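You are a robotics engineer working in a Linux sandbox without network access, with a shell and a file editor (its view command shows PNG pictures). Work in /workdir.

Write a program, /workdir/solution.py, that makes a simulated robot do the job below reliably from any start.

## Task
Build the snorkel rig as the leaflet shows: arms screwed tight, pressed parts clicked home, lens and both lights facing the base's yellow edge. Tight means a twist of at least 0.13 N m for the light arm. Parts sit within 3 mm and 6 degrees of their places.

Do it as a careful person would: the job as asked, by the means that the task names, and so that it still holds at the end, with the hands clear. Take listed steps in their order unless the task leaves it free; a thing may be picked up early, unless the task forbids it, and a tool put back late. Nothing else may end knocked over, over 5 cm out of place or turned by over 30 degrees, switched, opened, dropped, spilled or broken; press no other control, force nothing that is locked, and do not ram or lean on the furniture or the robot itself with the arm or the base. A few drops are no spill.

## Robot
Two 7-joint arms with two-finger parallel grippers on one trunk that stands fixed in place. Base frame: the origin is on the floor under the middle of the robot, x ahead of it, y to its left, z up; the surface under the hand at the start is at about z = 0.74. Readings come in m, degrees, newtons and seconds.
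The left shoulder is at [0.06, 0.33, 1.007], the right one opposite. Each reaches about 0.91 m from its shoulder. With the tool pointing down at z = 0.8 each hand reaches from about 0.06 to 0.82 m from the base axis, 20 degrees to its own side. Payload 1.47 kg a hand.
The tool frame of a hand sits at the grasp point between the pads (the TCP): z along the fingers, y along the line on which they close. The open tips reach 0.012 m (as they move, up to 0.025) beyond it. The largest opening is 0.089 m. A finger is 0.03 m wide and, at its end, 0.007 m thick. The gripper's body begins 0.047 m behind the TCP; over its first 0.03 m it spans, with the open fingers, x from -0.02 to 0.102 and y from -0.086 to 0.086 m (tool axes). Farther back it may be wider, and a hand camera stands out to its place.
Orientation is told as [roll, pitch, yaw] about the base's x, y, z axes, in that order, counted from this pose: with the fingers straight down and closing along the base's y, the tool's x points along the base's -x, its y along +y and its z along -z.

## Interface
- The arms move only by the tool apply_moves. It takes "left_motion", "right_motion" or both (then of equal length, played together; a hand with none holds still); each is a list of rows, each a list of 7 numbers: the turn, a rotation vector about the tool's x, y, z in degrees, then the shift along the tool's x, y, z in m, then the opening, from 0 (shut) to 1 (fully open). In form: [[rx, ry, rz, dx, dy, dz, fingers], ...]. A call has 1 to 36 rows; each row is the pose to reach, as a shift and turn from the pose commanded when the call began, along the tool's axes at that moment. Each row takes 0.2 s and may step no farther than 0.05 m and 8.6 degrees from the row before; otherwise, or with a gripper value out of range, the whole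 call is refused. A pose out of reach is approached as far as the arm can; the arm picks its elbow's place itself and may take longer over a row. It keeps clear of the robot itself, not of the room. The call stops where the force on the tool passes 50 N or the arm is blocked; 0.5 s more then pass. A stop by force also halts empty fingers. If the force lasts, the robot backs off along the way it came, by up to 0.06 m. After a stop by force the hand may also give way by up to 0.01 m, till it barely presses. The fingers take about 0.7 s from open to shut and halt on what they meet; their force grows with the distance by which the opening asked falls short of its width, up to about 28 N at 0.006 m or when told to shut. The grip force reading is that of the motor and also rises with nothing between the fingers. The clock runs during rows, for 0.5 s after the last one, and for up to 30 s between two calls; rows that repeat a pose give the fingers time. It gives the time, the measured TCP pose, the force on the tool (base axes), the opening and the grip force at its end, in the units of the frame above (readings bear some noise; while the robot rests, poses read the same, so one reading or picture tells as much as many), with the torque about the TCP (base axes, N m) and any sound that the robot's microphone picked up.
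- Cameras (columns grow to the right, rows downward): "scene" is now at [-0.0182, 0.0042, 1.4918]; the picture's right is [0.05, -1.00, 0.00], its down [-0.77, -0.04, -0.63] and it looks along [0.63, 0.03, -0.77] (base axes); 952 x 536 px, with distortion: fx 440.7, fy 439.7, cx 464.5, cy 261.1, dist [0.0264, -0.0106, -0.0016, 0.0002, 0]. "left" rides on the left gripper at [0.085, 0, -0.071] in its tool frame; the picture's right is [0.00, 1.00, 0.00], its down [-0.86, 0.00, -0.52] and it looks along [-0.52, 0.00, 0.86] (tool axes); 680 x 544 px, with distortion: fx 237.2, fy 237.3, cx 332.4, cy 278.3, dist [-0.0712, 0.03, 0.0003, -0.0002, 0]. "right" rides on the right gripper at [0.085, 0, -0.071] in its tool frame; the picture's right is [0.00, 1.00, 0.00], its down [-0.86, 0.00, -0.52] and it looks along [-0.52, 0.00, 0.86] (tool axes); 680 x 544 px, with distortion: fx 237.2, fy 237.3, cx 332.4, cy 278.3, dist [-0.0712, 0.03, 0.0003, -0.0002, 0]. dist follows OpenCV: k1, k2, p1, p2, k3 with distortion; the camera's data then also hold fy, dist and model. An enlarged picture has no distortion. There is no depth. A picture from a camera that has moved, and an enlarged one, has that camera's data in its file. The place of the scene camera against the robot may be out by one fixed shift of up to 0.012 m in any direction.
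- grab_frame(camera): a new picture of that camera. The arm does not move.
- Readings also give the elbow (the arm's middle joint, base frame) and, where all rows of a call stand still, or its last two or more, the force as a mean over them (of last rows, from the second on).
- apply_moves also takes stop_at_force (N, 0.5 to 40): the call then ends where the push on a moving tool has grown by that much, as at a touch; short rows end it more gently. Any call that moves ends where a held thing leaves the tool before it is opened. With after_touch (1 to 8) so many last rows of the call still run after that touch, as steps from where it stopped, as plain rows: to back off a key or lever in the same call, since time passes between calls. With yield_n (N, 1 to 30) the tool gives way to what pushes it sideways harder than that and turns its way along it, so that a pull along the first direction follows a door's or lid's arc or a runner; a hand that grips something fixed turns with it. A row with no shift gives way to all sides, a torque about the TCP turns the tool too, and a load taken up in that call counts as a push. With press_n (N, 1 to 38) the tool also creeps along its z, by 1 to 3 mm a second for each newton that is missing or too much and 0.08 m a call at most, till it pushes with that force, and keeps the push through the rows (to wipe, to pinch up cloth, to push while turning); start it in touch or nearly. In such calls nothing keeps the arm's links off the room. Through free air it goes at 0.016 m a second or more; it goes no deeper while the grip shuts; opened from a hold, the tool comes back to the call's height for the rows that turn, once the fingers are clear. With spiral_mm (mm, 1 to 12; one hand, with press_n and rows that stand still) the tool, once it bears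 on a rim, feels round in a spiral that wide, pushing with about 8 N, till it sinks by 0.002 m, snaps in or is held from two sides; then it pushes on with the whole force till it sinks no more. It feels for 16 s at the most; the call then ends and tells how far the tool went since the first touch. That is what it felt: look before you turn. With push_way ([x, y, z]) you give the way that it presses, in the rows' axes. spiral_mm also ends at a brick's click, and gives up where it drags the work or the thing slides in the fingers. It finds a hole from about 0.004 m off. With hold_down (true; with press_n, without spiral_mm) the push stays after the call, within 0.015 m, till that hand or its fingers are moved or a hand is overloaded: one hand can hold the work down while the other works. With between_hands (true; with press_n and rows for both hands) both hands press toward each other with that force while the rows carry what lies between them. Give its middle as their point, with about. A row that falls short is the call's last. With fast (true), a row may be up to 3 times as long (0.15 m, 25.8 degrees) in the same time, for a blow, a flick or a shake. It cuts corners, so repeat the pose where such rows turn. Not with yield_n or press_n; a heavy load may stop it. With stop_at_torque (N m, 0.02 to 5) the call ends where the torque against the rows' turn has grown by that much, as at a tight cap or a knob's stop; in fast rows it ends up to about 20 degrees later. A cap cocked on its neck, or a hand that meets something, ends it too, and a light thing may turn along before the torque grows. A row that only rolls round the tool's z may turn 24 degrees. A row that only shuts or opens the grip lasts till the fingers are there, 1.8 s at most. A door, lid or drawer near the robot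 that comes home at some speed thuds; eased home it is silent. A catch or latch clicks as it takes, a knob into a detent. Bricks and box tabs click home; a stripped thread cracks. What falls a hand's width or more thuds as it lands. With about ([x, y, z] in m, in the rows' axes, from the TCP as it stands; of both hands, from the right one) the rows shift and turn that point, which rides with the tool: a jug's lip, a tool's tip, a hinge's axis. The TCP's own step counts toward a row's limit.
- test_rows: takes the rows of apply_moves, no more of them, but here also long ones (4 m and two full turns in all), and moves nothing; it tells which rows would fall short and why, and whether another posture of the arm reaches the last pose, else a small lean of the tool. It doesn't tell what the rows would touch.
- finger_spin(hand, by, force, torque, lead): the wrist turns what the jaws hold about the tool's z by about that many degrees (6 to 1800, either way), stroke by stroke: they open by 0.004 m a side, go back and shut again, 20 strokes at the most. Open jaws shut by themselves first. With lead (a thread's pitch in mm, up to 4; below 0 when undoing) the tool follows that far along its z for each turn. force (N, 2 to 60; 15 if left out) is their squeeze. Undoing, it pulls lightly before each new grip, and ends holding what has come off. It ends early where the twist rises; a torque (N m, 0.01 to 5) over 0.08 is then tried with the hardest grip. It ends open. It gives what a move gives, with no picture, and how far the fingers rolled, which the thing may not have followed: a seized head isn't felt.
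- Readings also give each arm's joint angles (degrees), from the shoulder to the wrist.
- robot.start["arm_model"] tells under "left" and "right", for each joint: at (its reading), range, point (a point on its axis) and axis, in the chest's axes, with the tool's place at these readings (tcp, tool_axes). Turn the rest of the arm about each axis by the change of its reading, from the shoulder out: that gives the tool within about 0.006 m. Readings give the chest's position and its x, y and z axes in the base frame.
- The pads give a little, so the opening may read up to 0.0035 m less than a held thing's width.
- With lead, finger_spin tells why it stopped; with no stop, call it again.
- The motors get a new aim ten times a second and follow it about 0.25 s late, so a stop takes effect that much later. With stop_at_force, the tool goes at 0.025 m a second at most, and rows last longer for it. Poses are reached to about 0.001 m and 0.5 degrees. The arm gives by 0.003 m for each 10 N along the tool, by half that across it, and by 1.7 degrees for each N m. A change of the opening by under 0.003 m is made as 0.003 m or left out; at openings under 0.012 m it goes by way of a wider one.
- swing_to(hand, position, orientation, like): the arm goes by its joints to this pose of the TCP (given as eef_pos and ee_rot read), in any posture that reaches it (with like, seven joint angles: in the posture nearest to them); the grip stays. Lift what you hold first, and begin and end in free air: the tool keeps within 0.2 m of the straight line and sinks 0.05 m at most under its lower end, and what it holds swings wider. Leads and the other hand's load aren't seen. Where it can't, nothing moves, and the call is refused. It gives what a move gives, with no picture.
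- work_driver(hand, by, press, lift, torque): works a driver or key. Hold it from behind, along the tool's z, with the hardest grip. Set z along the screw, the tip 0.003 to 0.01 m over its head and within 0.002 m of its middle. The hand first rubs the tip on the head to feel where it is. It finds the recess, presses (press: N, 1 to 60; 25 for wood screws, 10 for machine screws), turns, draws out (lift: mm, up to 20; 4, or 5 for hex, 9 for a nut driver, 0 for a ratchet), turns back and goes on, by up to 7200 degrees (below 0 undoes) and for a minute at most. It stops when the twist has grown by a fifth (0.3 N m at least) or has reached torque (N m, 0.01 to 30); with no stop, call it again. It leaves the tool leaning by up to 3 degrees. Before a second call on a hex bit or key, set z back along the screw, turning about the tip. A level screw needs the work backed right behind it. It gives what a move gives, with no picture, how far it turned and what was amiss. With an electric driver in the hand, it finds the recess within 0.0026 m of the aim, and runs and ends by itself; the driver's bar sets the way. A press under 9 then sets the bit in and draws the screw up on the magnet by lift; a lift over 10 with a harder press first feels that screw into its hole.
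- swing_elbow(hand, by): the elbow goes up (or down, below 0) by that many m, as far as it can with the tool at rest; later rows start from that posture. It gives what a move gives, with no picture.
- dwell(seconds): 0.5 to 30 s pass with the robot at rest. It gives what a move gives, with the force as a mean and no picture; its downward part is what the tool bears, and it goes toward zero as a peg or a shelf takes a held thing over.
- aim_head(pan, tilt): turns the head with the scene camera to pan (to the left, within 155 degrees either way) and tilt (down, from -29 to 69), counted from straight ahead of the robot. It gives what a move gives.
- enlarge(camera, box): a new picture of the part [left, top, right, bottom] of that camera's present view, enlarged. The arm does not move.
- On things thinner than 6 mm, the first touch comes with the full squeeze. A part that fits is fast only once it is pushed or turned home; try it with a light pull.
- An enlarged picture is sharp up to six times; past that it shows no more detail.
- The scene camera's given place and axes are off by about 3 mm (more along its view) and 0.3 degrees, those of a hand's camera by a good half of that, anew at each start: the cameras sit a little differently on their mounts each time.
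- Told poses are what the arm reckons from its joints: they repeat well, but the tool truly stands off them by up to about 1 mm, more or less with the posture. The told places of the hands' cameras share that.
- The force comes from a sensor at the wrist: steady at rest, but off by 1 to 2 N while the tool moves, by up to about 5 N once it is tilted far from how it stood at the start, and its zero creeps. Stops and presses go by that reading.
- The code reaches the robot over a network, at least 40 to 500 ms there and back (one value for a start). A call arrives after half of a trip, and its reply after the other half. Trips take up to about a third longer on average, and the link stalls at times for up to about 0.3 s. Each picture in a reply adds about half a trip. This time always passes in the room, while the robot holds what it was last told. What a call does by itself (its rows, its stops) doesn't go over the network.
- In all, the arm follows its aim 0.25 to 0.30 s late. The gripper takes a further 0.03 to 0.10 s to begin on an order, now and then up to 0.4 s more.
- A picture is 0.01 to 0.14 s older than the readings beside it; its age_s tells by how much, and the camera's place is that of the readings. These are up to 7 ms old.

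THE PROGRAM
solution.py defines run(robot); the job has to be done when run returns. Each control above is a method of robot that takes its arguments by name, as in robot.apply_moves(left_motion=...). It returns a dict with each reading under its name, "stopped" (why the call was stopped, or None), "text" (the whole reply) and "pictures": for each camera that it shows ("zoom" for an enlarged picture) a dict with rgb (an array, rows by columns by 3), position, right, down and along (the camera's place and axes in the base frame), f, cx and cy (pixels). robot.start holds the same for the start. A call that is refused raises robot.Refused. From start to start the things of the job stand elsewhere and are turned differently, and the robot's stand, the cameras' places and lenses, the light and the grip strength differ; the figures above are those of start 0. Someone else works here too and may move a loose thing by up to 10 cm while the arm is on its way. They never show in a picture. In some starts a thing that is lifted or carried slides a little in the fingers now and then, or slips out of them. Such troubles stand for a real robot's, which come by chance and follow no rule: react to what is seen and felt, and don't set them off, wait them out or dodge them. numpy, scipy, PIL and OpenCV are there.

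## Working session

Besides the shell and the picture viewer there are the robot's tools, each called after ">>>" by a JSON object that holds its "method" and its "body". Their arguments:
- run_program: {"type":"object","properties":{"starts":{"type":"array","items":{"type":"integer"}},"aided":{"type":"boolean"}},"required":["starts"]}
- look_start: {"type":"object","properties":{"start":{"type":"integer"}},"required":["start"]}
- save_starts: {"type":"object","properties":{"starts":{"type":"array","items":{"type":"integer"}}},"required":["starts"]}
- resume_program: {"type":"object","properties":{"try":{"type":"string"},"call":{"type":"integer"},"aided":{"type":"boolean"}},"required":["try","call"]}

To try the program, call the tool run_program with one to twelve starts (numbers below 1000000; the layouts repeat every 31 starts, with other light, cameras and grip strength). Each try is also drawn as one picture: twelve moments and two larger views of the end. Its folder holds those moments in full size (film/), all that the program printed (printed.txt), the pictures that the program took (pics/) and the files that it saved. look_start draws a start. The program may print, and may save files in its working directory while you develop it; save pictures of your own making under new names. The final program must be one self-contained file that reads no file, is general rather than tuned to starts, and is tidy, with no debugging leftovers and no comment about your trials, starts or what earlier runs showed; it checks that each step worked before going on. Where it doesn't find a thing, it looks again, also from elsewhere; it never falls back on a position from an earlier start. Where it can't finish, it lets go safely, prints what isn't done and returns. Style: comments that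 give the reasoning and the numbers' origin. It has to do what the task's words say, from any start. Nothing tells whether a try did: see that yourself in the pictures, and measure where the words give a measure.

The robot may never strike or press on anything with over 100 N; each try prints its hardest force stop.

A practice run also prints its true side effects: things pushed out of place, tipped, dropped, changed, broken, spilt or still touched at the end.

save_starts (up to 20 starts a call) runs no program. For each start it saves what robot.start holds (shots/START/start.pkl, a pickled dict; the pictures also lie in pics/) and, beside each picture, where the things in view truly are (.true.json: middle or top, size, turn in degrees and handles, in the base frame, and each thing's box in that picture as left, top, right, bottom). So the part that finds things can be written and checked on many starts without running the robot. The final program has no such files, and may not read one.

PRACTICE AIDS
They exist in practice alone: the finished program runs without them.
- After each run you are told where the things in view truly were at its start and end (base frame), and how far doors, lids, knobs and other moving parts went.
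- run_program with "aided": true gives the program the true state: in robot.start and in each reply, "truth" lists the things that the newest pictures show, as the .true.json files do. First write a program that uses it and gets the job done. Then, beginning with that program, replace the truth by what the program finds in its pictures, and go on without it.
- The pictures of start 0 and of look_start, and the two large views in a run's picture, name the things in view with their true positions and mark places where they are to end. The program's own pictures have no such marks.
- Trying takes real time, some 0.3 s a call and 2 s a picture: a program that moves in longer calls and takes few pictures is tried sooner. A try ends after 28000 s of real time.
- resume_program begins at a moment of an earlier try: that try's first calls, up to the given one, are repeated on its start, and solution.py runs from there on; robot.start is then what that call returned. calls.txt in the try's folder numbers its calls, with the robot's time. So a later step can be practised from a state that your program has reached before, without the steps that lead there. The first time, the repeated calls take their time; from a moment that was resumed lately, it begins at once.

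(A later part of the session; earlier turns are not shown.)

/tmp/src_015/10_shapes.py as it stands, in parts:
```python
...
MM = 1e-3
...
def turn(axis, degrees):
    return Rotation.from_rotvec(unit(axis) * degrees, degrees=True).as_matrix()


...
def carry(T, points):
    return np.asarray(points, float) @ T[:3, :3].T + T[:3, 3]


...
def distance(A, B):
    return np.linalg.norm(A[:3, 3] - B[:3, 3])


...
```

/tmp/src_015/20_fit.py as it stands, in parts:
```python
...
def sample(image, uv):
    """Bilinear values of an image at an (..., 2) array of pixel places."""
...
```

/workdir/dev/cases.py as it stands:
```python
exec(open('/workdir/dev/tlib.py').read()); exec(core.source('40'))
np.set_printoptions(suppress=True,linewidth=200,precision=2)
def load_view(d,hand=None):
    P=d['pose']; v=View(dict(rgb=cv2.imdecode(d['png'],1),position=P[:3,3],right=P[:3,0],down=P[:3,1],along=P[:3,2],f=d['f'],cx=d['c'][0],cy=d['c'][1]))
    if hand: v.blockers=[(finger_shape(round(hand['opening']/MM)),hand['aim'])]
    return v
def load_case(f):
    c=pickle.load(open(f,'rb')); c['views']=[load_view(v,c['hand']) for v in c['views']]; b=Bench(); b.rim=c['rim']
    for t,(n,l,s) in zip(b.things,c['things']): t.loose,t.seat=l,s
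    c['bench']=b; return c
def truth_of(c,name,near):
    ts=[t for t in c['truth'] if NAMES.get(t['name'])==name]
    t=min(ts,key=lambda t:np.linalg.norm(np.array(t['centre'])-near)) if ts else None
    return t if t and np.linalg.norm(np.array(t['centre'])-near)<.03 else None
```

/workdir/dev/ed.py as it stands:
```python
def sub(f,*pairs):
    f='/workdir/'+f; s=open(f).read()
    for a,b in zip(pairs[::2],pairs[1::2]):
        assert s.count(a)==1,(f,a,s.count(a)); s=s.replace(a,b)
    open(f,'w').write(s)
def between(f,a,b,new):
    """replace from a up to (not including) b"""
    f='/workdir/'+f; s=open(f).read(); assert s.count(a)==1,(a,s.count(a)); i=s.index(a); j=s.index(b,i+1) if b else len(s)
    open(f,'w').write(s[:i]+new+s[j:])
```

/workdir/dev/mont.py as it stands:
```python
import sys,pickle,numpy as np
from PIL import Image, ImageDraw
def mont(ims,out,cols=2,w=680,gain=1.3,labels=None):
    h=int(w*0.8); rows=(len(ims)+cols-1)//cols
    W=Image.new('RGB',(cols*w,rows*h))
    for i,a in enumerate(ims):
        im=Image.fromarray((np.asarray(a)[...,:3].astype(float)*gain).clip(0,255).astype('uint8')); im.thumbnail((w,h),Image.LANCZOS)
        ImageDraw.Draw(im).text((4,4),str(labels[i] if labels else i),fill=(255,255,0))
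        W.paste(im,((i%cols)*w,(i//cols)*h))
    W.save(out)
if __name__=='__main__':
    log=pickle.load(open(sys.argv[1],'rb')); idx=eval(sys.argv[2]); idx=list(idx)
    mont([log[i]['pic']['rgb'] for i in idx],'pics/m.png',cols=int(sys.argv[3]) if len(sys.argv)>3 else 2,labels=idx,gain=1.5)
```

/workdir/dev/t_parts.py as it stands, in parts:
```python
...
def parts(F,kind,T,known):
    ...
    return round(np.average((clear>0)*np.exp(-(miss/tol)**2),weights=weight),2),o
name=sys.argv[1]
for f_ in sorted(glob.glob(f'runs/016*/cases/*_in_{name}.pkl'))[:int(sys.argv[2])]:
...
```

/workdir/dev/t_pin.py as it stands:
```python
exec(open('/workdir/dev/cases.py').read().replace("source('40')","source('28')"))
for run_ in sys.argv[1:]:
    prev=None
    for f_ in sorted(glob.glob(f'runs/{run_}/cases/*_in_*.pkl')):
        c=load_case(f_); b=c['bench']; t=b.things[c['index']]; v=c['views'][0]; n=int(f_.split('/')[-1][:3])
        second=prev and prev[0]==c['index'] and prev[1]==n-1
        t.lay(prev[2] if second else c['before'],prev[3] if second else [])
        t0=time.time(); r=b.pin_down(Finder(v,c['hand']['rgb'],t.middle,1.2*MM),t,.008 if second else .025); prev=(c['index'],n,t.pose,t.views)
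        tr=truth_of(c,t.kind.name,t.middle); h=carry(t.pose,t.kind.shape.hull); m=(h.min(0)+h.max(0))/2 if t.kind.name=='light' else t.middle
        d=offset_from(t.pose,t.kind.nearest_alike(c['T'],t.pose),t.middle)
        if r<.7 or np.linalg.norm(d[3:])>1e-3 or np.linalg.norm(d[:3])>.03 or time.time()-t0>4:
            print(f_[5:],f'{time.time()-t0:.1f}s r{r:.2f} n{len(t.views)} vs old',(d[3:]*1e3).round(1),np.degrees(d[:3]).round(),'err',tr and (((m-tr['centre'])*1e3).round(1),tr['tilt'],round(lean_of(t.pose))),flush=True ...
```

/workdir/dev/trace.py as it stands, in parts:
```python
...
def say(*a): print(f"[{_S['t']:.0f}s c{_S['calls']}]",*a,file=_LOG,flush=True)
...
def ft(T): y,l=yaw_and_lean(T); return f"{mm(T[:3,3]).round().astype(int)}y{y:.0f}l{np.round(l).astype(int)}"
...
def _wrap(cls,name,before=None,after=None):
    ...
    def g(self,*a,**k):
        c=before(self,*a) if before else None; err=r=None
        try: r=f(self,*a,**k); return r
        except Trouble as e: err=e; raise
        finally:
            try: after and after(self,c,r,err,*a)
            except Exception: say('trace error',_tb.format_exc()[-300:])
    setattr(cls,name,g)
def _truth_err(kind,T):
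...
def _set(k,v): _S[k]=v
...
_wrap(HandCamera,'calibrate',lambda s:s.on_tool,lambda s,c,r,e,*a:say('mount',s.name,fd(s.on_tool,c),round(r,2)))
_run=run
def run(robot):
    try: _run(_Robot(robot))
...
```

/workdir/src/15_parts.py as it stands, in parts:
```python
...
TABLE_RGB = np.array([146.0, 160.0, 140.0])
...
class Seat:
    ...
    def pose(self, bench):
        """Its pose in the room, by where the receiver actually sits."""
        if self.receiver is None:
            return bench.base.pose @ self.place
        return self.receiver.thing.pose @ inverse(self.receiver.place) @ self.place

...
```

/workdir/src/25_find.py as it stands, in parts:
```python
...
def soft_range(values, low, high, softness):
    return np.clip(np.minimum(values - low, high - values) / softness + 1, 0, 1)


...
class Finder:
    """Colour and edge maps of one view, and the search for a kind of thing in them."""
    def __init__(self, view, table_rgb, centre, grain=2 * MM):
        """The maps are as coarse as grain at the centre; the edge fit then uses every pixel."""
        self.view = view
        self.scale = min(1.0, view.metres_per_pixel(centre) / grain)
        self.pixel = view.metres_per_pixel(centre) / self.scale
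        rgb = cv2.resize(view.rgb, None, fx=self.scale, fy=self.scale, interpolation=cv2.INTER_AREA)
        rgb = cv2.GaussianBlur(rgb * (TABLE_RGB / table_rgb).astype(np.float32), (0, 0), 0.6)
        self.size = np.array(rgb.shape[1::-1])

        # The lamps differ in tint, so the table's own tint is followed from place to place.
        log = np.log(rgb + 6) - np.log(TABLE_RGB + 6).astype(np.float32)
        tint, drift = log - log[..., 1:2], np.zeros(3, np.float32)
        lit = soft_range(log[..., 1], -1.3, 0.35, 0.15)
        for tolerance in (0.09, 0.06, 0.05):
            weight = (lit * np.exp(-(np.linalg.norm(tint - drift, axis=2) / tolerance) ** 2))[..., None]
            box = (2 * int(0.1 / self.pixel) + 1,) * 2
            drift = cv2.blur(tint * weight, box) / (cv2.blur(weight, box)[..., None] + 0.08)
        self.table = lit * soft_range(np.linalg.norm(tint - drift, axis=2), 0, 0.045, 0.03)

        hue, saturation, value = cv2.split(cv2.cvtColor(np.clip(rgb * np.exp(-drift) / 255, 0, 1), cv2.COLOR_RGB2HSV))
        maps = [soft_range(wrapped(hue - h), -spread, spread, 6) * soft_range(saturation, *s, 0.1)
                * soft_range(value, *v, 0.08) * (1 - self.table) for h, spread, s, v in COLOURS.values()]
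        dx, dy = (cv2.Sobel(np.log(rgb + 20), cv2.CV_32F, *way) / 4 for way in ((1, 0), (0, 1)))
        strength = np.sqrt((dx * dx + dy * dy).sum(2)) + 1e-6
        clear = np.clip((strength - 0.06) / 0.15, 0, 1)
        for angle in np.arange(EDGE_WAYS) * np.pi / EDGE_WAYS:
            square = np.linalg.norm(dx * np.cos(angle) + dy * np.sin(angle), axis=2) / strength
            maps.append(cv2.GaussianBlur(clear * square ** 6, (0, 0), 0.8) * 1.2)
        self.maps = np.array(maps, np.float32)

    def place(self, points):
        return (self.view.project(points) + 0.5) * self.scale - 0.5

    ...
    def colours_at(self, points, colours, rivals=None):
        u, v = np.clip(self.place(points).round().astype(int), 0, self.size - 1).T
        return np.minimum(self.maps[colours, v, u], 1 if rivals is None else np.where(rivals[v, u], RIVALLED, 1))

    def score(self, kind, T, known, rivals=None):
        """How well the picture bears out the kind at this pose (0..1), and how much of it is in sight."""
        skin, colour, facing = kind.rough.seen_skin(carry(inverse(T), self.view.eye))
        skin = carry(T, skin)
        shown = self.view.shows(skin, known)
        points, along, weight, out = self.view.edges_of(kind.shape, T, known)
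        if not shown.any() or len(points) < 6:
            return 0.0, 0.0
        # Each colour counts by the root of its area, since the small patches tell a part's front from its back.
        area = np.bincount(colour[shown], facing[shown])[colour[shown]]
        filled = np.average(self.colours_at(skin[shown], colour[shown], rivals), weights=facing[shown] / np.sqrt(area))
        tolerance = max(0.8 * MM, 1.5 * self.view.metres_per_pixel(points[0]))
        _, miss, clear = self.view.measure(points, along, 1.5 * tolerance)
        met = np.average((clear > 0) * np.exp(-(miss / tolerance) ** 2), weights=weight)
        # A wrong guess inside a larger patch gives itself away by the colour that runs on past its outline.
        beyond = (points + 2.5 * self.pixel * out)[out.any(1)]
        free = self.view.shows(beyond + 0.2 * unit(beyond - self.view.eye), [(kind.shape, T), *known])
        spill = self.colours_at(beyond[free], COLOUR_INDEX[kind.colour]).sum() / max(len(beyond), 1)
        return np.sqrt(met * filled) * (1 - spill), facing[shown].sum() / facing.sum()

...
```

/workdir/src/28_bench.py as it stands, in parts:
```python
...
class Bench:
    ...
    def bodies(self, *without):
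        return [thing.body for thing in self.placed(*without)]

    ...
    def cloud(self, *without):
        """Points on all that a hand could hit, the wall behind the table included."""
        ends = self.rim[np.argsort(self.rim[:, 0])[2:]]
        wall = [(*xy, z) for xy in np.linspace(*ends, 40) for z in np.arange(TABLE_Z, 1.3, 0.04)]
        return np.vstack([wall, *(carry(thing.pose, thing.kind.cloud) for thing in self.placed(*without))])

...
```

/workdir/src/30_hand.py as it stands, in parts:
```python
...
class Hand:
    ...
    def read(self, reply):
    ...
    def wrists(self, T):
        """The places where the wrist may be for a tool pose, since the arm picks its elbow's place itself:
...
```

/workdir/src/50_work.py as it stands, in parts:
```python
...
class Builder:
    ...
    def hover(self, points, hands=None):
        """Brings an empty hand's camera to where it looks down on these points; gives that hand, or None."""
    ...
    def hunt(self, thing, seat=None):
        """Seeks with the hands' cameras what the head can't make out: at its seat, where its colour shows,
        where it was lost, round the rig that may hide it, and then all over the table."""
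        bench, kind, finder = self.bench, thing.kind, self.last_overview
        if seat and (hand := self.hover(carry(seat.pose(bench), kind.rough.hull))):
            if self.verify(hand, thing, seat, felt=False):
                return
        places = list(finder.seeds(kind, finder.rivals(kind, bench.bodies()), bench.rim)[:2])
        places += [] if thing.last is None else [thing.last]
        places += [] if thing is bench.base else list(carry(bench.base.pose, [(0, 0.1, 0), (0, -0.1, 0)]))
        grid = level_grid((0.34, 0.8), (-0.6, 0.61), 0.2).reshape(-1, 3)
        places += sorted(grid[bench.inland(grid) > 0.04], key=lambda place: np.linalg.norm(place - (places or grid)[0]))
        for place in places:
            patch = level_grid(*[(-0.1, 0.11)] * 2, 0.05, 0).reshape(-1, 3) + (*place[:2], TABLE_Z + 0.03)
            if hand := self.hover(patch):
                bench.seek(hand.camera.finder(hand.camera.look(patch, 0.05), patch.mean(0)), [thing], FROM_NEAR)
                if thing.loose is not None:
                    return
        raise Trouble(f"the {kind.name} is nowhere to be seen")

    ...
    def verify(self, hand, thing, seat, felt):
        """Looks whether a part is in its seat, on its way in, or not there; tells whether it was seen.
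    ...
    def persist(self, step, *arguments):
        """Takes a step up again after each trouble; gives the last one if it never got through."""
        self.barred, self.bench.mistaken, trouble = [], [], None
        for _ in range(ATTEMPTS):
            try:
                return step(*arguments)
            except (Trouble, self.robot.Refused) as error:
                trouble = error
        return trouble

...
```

View /workdir/pics/m.png

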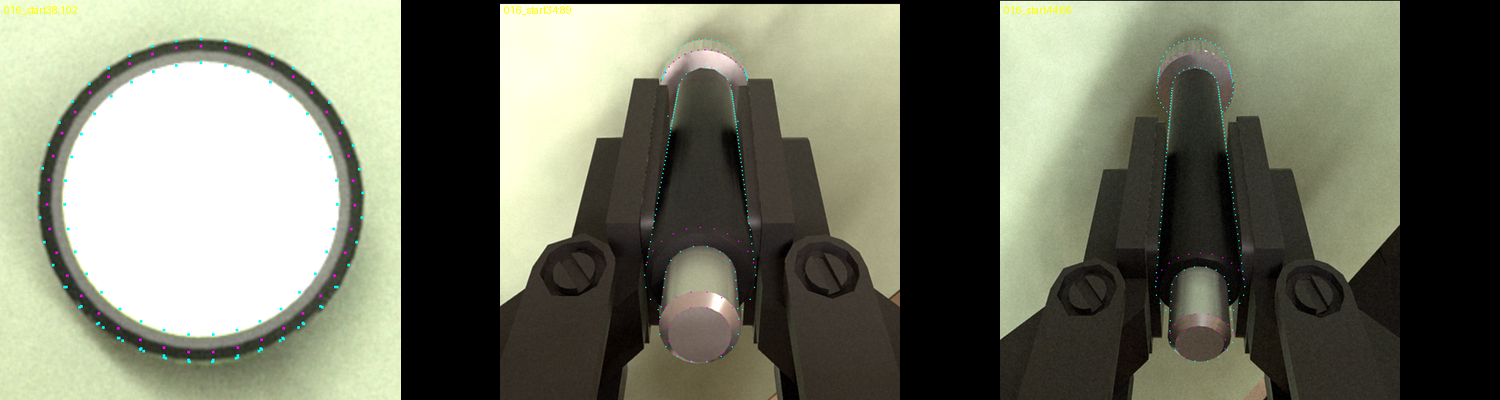

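```bash
cd /workdir && python3 - <<'E'
exec(open('/workdir/dev/ed.py').read())
sub('src/25_find.py','''        self.size = np.array(rgb.shape[1::-1])

        # The lamps''','''        self.size = np.array(rgb.shape[1::-1])
        self.glare = soft_range((rgb * table_rgb / TABLE_RGB).min(2), 235, 255, 30).astype(np.float32)

        # The lamps''',
'''        filled = np.average(self.colours_at(skin[shown], colour[shown], rivals), weights=facing[shown] / np.sqrt(area))
''','''        # A lamp's glare on a glossy face speaks neither for nor against its colour.
        right = np.maximum(self.colours_at(skin[shown], colour[shown], rivals), sample(self.glare, self.place(skin[shown])) / 2)
        filled = np.average(right, weights=facing[shown] / np.sqrt(area))
''')
sub('src/50_work.py','''        if seat and (hand := self.hover(carry(seat.pose(bench), kind.rough.hull))):
            if self.verify(hand, thing, seat, felt=False):
                return
''','''        if seat and thing.last is not None and np.hypot(*(thing.last - seat.pose(bench)[:3, 3])[:2]) < 0.08:
            hand = self.hover(carry(seat.pose(bench), kind.rough.hull))
            if hand and self.verify(hand, thing, seat, felt=False):
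                return
''')
E
python3 dev/t_hold.py '016_start34' '016_start44' > /tmp/b.txt 2>&1 & python3 dev/t_hold.py '016_start38' > /tmp/a.txt;  python3 dev/t_pin.py 016_start38 016_start17 | grep "level\|housing" | cut -c1-150; wait; cat /tmp/a.txt /tmp/b.txt | paste - - | cut -c1-150;  W=200 dev/lg 016_start17 | grep -B5 -A14 "LOW inspect housing"
```

```text
016_start38/cases/094_in_level.pkl 1.3s r0.43 n2 vs old [ 1.7 -0.1  4.9] [ 3. -3.  2.] err None
016_start38/cases/102_in_level.pkl 0.3s r0.60 n1 vs old [-0.  -0.   0.5] [-0.  0.  0.] err (array([0.2, 0.7, 0.4]), 0, 0)
016_start17/cases/006_in_housing.pkl 21.5s r0.35 n1 vs old [0. 0. 0.] [-0. -0. -0.] err (array([ 0.2, -0.4, -0.6]), 0, 0)
016_start17/cases/009_in_housing.pkl 1.8s r0.51 n1 vs old [0.2 3.5 8.6] [0. 5. 0.] err None
6s38/048_bar  0.81 x-0 z1 r0 e0.9,-0,4	6s38/101_level  0.59 x0 z-0 r-0 e2.4,-7,25
6s38/127_light  0.92 x-0 z0 r0 e0.9,1,6	23
6s34/014_cartridge  0.94 x-0 z-0 r-0 e1.1,-7,9	6s34/021_cartridge  0.96 x0 z-0 r-0 e3.6,-3,10
6s34/024_cartridge  0.96 x-0 z-0 r-0 e3.3,-3,9	6s34/027_cartridge  0.94 x0 z-0 r-2 e3.9,-2,7
6s34/030_cartridge  0.75 x0 z-0 r-1 e3.6,-5,9	6s34/046_camera  0.77 x-0 z1 r-0 e2.6,0,5
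6s34/077_bar  0.81 x-0 z1 r0 e1.1,1,3	6s34/078_bar  0.85 x-0 z-0 r-0 e1.3,3,3
6s34/153_light  0.89 x0 z-0 r0 e0.3,0,7	6s44/042_grip  0.83 x0 z0 r-0 e2.5,-1,0
6s44/049_bar  0.93 x-0 z-0 r-0 e3.4,1,1	52
58c24 inspect housing r [859.2 -321.4 739.2]y140.6l0.2 d[-0.9 -1.8 -0.9]r[-0.1 0.1 0.2] 0.89 n1 err[-0.6 -0.4 -0.8]y-0t0/0 #3
63c27 inspect housing r d[0.1 0.2 0.1]r[-0.1 0.1 0.1] 0.88 n2 err[-0.5 -0.2 -0.7]y-0t0/0 #4
69c30 ROUTE housing held 0.7s r40(1.5)d12w38 r10(1.0)d8w38 r10(1.3)d8w38
79c33 go r [357 161 823]y-120l[35 -20] 10s 
79c34 hold housing w38.0 d[1.1 0.1 2.6]r[-0.7 0.1 0.5] [0.43 0.52] err[-0.5 0.2 -1.3]y0t0/0 #5
90c40 LOW inspect housing r d[0.2 0.6 -0.6]r[-0.2 0.1 0.1] 0.34 n1 err[0.2 -0.4 -0.6]y0t0/0 #6
90c40 TROUBLE the housing isn't where it was
90c40 ===== housing [0 0 11] cpu49
115c46 SEEK far 15s housing:0.00 #7
115c46 HUNT housing
139c48 go l [446 18 867]y141l[0 0] 23s 
139c49 LOW verify housing loose d[-0.7 0.4 5.9]r[2.9 -0.6 0 ] [0.51 0.51 1 ] #8
139c49 route housing 0.6s r10(1.0)d8w38 r10(1.3)d8w38
149c52 go r [481 -21 875]y-93l[9 -3] 10s 
149c53 LOW inspect housing r [490.9 -8.7 755.5]y-93.2l9.5 d[0.8 -0.3 -2.5]r[-0.5 -6.6 0.2] 0.48 n2 #9
149c53 TROUBLE the housing isn't where it was
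149c53 ===== housing [0 0 11] cpu70
157c59 SEEK far 12s housing:0.00 #10
157c59 HUNT housing
176c61 go l [446 18 867]y141l[0 0] 19s 
176c62 LOW verify housing absent d[-0.6 -0.1 4.9]r[2.4 -0.5 0.1] [0.48 0.5 1 ] #11
187c66 go r [362 137 870]y-91l[0 0] 11s 
187c67 SEEK near 33s housing:0.59 [366.4 177.6 740 ]y-119.9l0.1 err[0.8 -0.2 0 ]y0t0/0 #12
187c67 route housing 0.4s r10(1.0)d8w38 r10(1.3)d8w38
221c70 go r [359 165 858]y-120l[9 -5] 34s 
221c71 inspect housing r [366.1 177 739.2]y-120.1l0.1 d[-0.3 -0.6 -0.8]r[0.1 0 -0.2] 0.82 n1 err[0.5 -0.7 -0.8]y-0t0/0 #13
227c74 inspect housing r d[-0.8 -0.1 -0.8]r[-0.1 0.1 0.4] 0.8 n2 err[-0.2 -0.8 -1.6]y0t0/0 #14
236c79 go r [460 -36 836]y-93l[10 0] 3s 
236c82 hold housing w38.0 d[0.5 -0.1 2 ]r[0 -0.5 0.1] [0.71 0.86] err[-0.4 0.1 -2.1]y1t0/1 #15
```

```bash
cd /workdir && python3 dev/v_hold.py 016_start17:6 016_start17:5 016_start17:13 016_start34:46; cat > /tmp/p.py <<'E'
src=open('/workdir/dev/t_parts.py').read(); exec(src[:src.index('name=sys.argv')])
for f_ in sorted(glob.glob('runs/01[56]*/cases/*_in_housing.pkl')):
    c=load_case(f_); b=c['bench']; t=b.things[c['index']]; v=c['views'][0]; T=c['T']
    F=Finder(v,c['hand']['rgb'],T[:3,3],1.2*MM); F.rgb0=c['hand']['rgb']
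    print(f_[9:-15].replace('/cases',''),round(F.score(t.kind,T,b.bodies(t))[0],2),*parts(F,t.kind,T,b.bodies(t)))
E
python3 /tmp/p.py | sed 's/\. / /g; s/\.\]/]/g; s/  */ /g; s/h\[[^]]*\]//g' | cut -c1-150 | awk 'NR%2==1||/start17/'
```

```text
start0/003 0.88 0.87 {'black': '0.80  s[0.04 0.25] v[0.04 0.23]', 'clear': '0.93  s[0.04 0.07] v[0.42 0.55]'}
start4/004 0.88 0.86 {'black': '0.79  s[0.06 0.22] v[0.04 0.19]', 'clear': '0.93  s[0.06 0.09] v[0.45 0.58]'}
start0/003 0.82 0.88 {'black': '0.62  s[0.05 0.24] v[0.05 0.24]', 'clear': '0.85  s[0.04 0.08] v[0.43 0.6 ]'}
start1/003 0.86 0.9 {'black': '0.72  s[0.05 0.28] v[0.03 0.25]', 'clear': '0.89  s[0.05 0.08] v[0.46 0.62]'}
start1/009 0.83 0.89 {'black': '0.80  s[0.05 0.23] v[0.05 0.2 ]', 'clear': '0.84  s[0.05 0.09] v[0.47 0.62]'}
start1/011 0.79 0.83 {'black': '0.76  s[0.13 0.35] v[0.02 0.2 ]', 'clear': '0.86  s[0.05 0.1 ] v[0.48 0.64]'}
start17/003 0.89 0.86 {'black': '0.93  s[0.06 0.21] v[0.03 0.17]', 'clear': '0.93  s[0.04 0.09] v[0.45 0.54]'}
start17/004 0.87 0.92 {'black': '0.94  s[0.06 0.28] v[0.02 0.15]', 'clear': '0.89  s[0.04 0.1 ] v[0.44 0.52]'}
start17/006 0.35 0.87 {'black': '0.20  s[0.06 0.16] v[0.06 0.39]', 'clear': '0.10  s[0.05 0.11] v[0.68 1.08]'}
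start17/009 0.47 0.35 {'black': '0.10  s[0.12 0.13] v[0.32 0.34]', 'clear': '0.78  s[0.11 0.14] v[0.34 0.5 ]'}
start17/013 0.83 0.8 {'black': '0.87  s[0.07 0.19] v[0.08 0.24]', 'clear': '0.87  s[0.06 0.09] v[0.46 0.62]'}
start17/014 0.8 0.85 {'black': '0.78  s[0.11 0.37] v[0.03 0.22]', 'clear': '0.84  s[0.07 0.1 ] v[0.47 0.66]'}
start34/004 0.76 0.83 {'black': '0.73  s[0.07 0.49] v[0.01 0.17]', 'clear': '0.75  s[0.04 0.1 ] v[0.5 0.64]'}
start38/004 0.82 0.86 {'black': '0.62  s[0.11 0.37] v[0.04 0.24]', 'clear': '0.92  s[0.05 0.08] v[0.5 0.64]'}
start44/004 0.76 0.81 {'black': '0.64  s[0.08 0.36] v[0.04 0.22]', 'clear': '0.83  s[0.05 0.1 ] v[0.43 0.6 ]'}
```

View /workdir/pics/m.png

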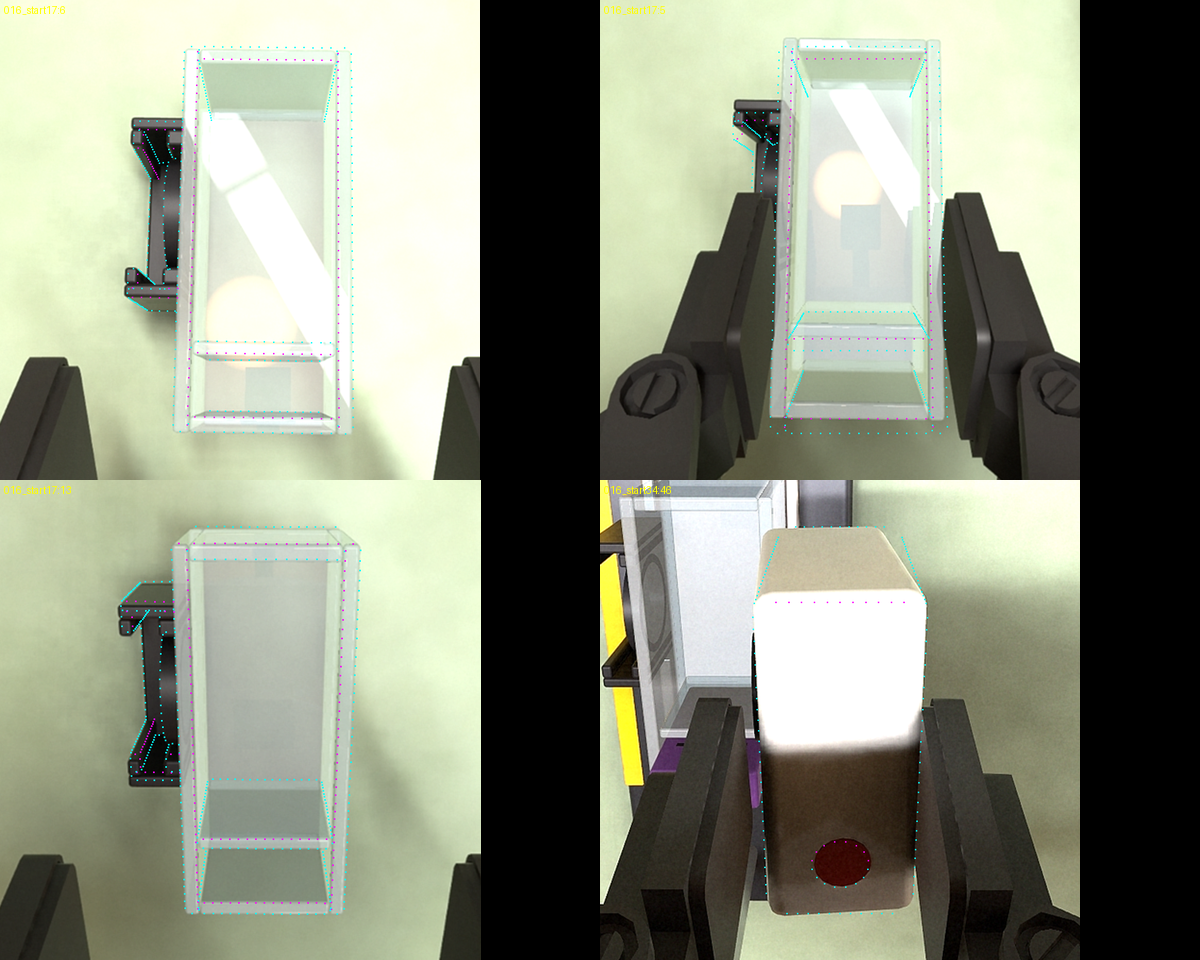

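```bash
cd /workdir && cat dev/t_survey.py dev/t_seek.py | head -50; ls shots | wc -l; python3 - <<'E'
exec(open('/workdir/dev/ed.py').read())
sub('src/25_find.py','''        # The lamps differ in tint, so the table's own tint is followed from place to place.''',
'''        # The lamps differ in tint and light some places more, so the table's own look is followed from place to place.''',
'''        lit = soft_range(log[..., 1], -1.3, 0.35, 0.15)''','''        lit = soft_range(log[..., 1], -1.3, 0.45, 0.15)''',
'''            drift = cv2.blur(tint * weight, box) / (cv2.blur(weight, box)[..., None] + 0.08)
''','''            usual = cv2.blur(log * weight, box) / (cv2.blur(weight, box)[..., None] + 0.08)
            drift = usual - usual[..., 1:2]
''',
'''        hue, saturation, value = cv2.split(cv2.cvtColor(np.clip(rgb * np.exp(-drift) / 255, 0, 1), cv2.COLOR_RGB2HSV))''',
'''        evened = rgb * np.exp(-drift - np.maximum(usual[..., 1:2], 0)) / 255
        hue, saturation, value = cv2.split(cv2.cvtColor(np.clip(evened, 0, 1), cv2.COLOR_RGB2HSV))''')
E
python3 /tmp/p.py | sed 's/\. / /g; s/\.\]/]/g; s/  */ /g; s/h\[[^]]*\]//g' | cut -c1-150 | awk '{printf "%s %s; ", $1,$2}'
```

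```text
exec(open('/workdir/dev/tlib.py').read()); exec(core.source('28'))
from furn import mosaic
ims=[]
def compare(b,truth):
    out=[];seen=set()
    for t in truth:
        k=(t['name'],tuple(t['centre']))
        if k in seen or t['name'] not in NAMES: continue
        seen.add(k); c=[x for x in b.all(NAMES[t['name']]) if x.pose is not None]
        if not c: out.append(f"MISSING {t['name']}"); continue
        x=min(c,key=lambda x:np.linalg.norm(x.middle-t['centre'])); e=(x.middle-t['centre'])*1e3
        dy=wrapped(yaw_of(x.pose)-t['yaw'],x.kind.period) if x.kind.period and t['tilt']<20 else 0
        out.append((x.kind.name,e,dy,lean_of(x.pose)-t['tilt']))
    med=np.median([o[1] for o in out if not isinstance(o,str)],0)
    return f'med {med.round(1)} '+' '.join(o if isinstance(o,str) else f'{o[0]}:{(o[1]-med).round()},{o[2]:.0f},{o[3]:.0f}' for o in out if isinstance(o,str) or np.abs(o[1]-med).max()>4 or abs(o[2])>3 or abs(o[3])>4)
if __name__=='__main__':
  for f_ in sys.argv[1:]:
    d=pickle.load(open(f_,'rb')); v=View(mosaic(d['tiles']) if 'tiles' in d else d['pic'])
    t0=time.time(); f=Finder(v,table_colour(v),np.array([.6,0,.74])); b=Bench(); b.find_table(f); t1=time.time(); b.seek(f,b.missing() and [t for t in b.things if t.pose is None],FROM_AFAR); [setattr(t,'score',f.rating(t.kind,t.pose,b.bodies(t)) if t.pose is not None else 0) for t in b.things if t.kind.name!='leaflet']
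    print(f_,round(t1-t0,1),round(time.time()-t1,1),' '.join(f"{t.kind.name}:{getattr(t,'score',0):.2f}" for t in b.things if getattr(t,'score',1)<0.78)); print('   ',compare(b,d['truth']))
    ims.append(overlay(v,b.bodies(),labels=[t.kind.name for t in b.placed()]))
  ims=ims[-2:]
  W=Image.new('RGB',(ims[0].shape[1],sum(i.shape[0] for i in ims)))
  for i,a in enumerate(ims): W.paste(Image.fromarray(a),(0,i*ims[0].shape[0]))
  W.save('pics/m.png')
exec(open('/workdir/dev/cases.py').read().replace("source('40')","source('28')"))
exec(open('/workdir/dev/t_survey.py').read().split("ims=[]")[1].split("if __name__")[0])
for f_ in sys.argv[1:]:
    c=load_case(f_); v=c['views'][0]; C=np.array([.6,0,.74]); rgb=table_colour(v)
    t0=time.time(); f=Finder(v,rgb,C); b=Bench(); b.find_table(f); b.seek(f,[t for t in b.things if t.pose is None],FROM_AFAR); t1=time.time()
    sc={t:f.rating(t.kind,t.pose,b.bodies(t)) if t.pose is not None else 0 for t in b.things if t.kind.name!='leaflet'}
    print(f_,round(t1-t0,1),' '.join(f"{t.kind.name}:{s:.2f}" for t,s in sc.items() if s<.75)); print('   ',compare(b,c['truth']))
    k=952/v.size[0]; P=v.pose
    h=View(dict(rgb=cv2.resize(v.rgb,None,fx=k,fy=k,interpolation=cv2.INTER_AREA),position=P[:3,3],right=P[:3,0],down=P[:3,1],along=P[:3,2],f=v.focal[0]*k,cx=(v.centre[0]+.5)*k-.5,cy=(v.centre[1]+.5)*k-.5))
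    t0=time.time(); f=Finder(h,rgb,C); d=b.review(f)
    print('    half',round(k,2),round(time.time()-t0,1),'doubtful',[t.kind.name for t in d],' '.join(f"{t.kind.name}:{f.score(t.kind,t.pose,b.bodies(t))[0]:.2f}" for t in b.placed() if t.kind.name!='leaflet' and f.score(t.kind,t.pose,b.bodies(t))[0]<.62),len(b.covered),np.round(b.free_spots(),2)[:,:2].tolist())
28
start0/003 0.88; start0/004 0.86; start4/004 0.88; start4/005 0.86; start0/003 0.82; start0/004 0.86; start1/003 0.89; start1/004 0.83; start1/009 0.84; start1/010 0.86; start1/011 0.79; start17/003 0.89; start17/004 0.87; start17/006 0.67; start17/009 0.47; start17/013 0.85; start17/014 0.81; start34/003 0.82; start34/004 0.76; start38/003 0.84; start38/004 0.82; start44/003 0.85; start44/004 0.76; 
```

```bash
cd /workdir && ls runs/*/survey*.pkl runs/*/*.pkl 2>/dev/null | wc -l; ls runs/*/survey*.pkl 2>/dev/null | tr '\n' ' '; A=$(ls runs/016*/cases/001_survey.pkl); B="$(ls runs/013*/cases/001_survey.pkl | tail -4) runs/016_start17/cases/007_survey.pkl"; (python3 dev/t_seek.py $A > /tmp/a.txt 2>&1 &  python3 dev/t_seek.py $B > /tmp/b.txt 2>&1; wait); cat /tmp/a.txt /tmp/b.txt | sed 's/ [0-9]* \[\[.*//' | cut -c1-220
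```

```text
22
runs/007_start0/survey.pkl runs/007_start15/survey.pkl runs/007_start3/survey.pkl runs/007_start4/survey.pkl runs/007_start7/survey.pkl runs/007_start9/survey.pkl runs/009_start1/survey.pkl runs/009_start4/survey.pkl runs/010_start1/survey.pkl runs/010_start4/survey.pkl runs/016_start0/cases/001_survey.pkl 29.4 base:0.71 camera:0.70 housing:0.62
    med [ 9.6 -4.6  0. ] bar:[ 5.  2. -5.],4,-2 housing:[-4.  0.  0.],-1,0 arm:[0. 5. 0.],0,0
    half 0.53 0.9 doubtful [] housing:0.59
runs/016_start1/cases/001_survey.pkl 34.1 base:0.72 filter:0.68 camera:0.72 housing:0.68
    med [6.  4.5 0. ] filter:[-3. -1. -0.],-27,0 bar:[-4. -1.  3.],-5,-4 float:[ 5.  4. -0.],0,0 arm:[3. 6. 0.],0,0 light:[13. 10. -4.],0,-29
    half 0.53 0.9 doubtful [] 
runs/016_start17/cases/001_survey.pkl 27.7 base:0.74 grip:0.61 level:0.70 light:0.74 rest:0.66 camera:0.69 housing:0.69
    med [-0.7 -6.7  0. ] bar:[-3.  1.  2.],-1,5 grip:[13. 10.  0.],0,0 light:[-5. -0.  2.],0,-1
    half 0.53 0.9 doubtful [] 
runs/016_start34/cases/001_survey.pkl 26.3 light:0.71 camera:0.68 housing:0.72
    med [-6.4 -6.3  0. ] base:[-5.  2. -0.],-0,0 filter:[ 4. -2. -0.],-1,0 bar:[-1.  4.  1.],-0,4 arm:[1. 4. 0.],0,0 light:[-10.  -2.   6.],0,-38
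    half 0.53 0.8 doubtful [] 
runs/016_start38/cases/001_survey.pkl 24.9 rest:0.00 housing:0.66
    med [-6.4 -2.5  0. ] bar:[  9.   2. -10.],2,4
    half 0.53 0.9 doubtful [] 
runs/016_start44/cases/001_survey.pkl 21.1 base:0.72 light:0.67 filter:0.65 camera:0.71 housing:0.65
    med [13.6 -5.   0. ] filter:[ 1. -0. -0.],22,0 bar:[-3.  1.  5.],-2,4 level:[ 0. -4.  0.],0,0
    half 0.53 0.9 doubtful [] 
runs/013_start2/cases/001_survey.pkl 29.1 base:0.74 rest:0.65 camera:0.62 housing:0.61
    med [-5.1 -6.6  0. ] camera:[ 3. -4.  0.],0,0 bar:[ 0.  4. -1.],-0,4 float:[-4.  1.  0.],0,0 housing:[-5. -2. -0.],-0,0 light:[-5.  1.  2.],0,1
    half 0.53 0.9 doubtful [] rest:0.60
runs/013_start4/cases/001_survey.pkl 28.3 base:0.74 light:0.69 camera:0.71 housing:0.65
    med [-6.6 -1.   0. ] bar:[-13.   4.  14.],3,2 light:[-8.  2. -0.],0,-2
    half 0.53 0.9 doubtful [] 
runs/013_start5/cases/001_survey.pkl 18.9 camera:0.69 housing:0.62
    med [  8.8 -10.    0. ] lid:[ 1. -4. -0.],-0,0 light:[-6.  1.  7.],0,-28
    half 0.53 1.0 doubtful [] 
runs/013_start6/cases/001_survey.pkl 17.7 light:0.74 rest:0.00 housing:0.70
    med [ 5.6 -6.   0. ] bar:[  9.   2. -10.],2,5
    half 0.53 1.7 doubtful [] 
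runs/016_start17/cases/007_survey.pkl 34.0 base:0.73 grip:0.60 rest:0.70 bar:0.74 camera:0.67 housing:0.56
    med [-0.6 -0.2  0.1] bar:[-1.  1.  1.],-0,5 grip:[15.  9.  0.],0,0 housing:[-5. -2.  0.],0,0
    half 0.53 0.9 doubtful [] housing:0.56
```

```bash
cd /workdir && python3 - <<'E'
exec(open('/workdir/dev/ed.py').read())
sub('src/50_work.py','''            except (Trouble, self.robot.Refused) as error:
''','''            except Exception as error:  # a refused call or a fit that breaks down is met like any Trouble
''')
sub('dev/trace.py','''        except Trouble as e: err=e; raise
''','''        except Trouble as e: err=e; raise
        except Exception as e:
            if name in('fill','set_up','park'): say('EXC',_tb.format_exc()[-700:]); print('EXC',repr(e)[:100])
            err=e; raise
''','''_run=run
''','''def _fk(m,q):
    T=pose((0,0,1.007)); pts=[]
    for p,ax,at,a in zip(np.array(m['point']),np.array(m['axis']),m['at'],q):
        pts.append(carry(T,p)); R=turn(ax,a-at); T=T@pose(p-R@p,R)
    return np.array(pts)
def _near(s,c,r,e,*a):
    b=_S['b']
    if b is None or b.bench.rim is None or b.bench.base.pose is None or distance(s.pose,s.home)<.03: return
    P=_fk(b.robot.start['arm_model'][s.name] if 'arm_model' in b.robot.start else None,s.joints); W=P[4]; miss=np.linalg.norm(s.wrists(s.pose)-W,axis=1).min()
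    cl=b.bench.cloud(); way=P[3]-W; t=np.clip((cl-W)@way/(way@way),0,1)[:,None]; gap=np.linalg.norm(cl-W-t*way,axis=1).min()
    key=(round(miss*100),round(gap*100))
    if (miss>.03 or gap<.078) and key!=_S.get('key'): _S['key']=key; say('NEAR',s.name[0],f'wrist off {miss*1e3:.0f} gap {gap*1e3:.0f}',ft(s.pose),s.joints.round().astype(int))
_wrap(Hand,'follow',None,_near)
_wrap(Builder,'build',lambda s:_set('b',s))
_wrap(Builder,'park',None,None)
_run=run
''')
E
sed -i 's/SHORT|REFUSED/SHORT|NEAR|REFUSED/; s/|spiral|thud/|leant|blocked|spiral|thud/' dev/nt; dev/mk; cp -r src /tmp/src_017
```

```text
(no output)
```

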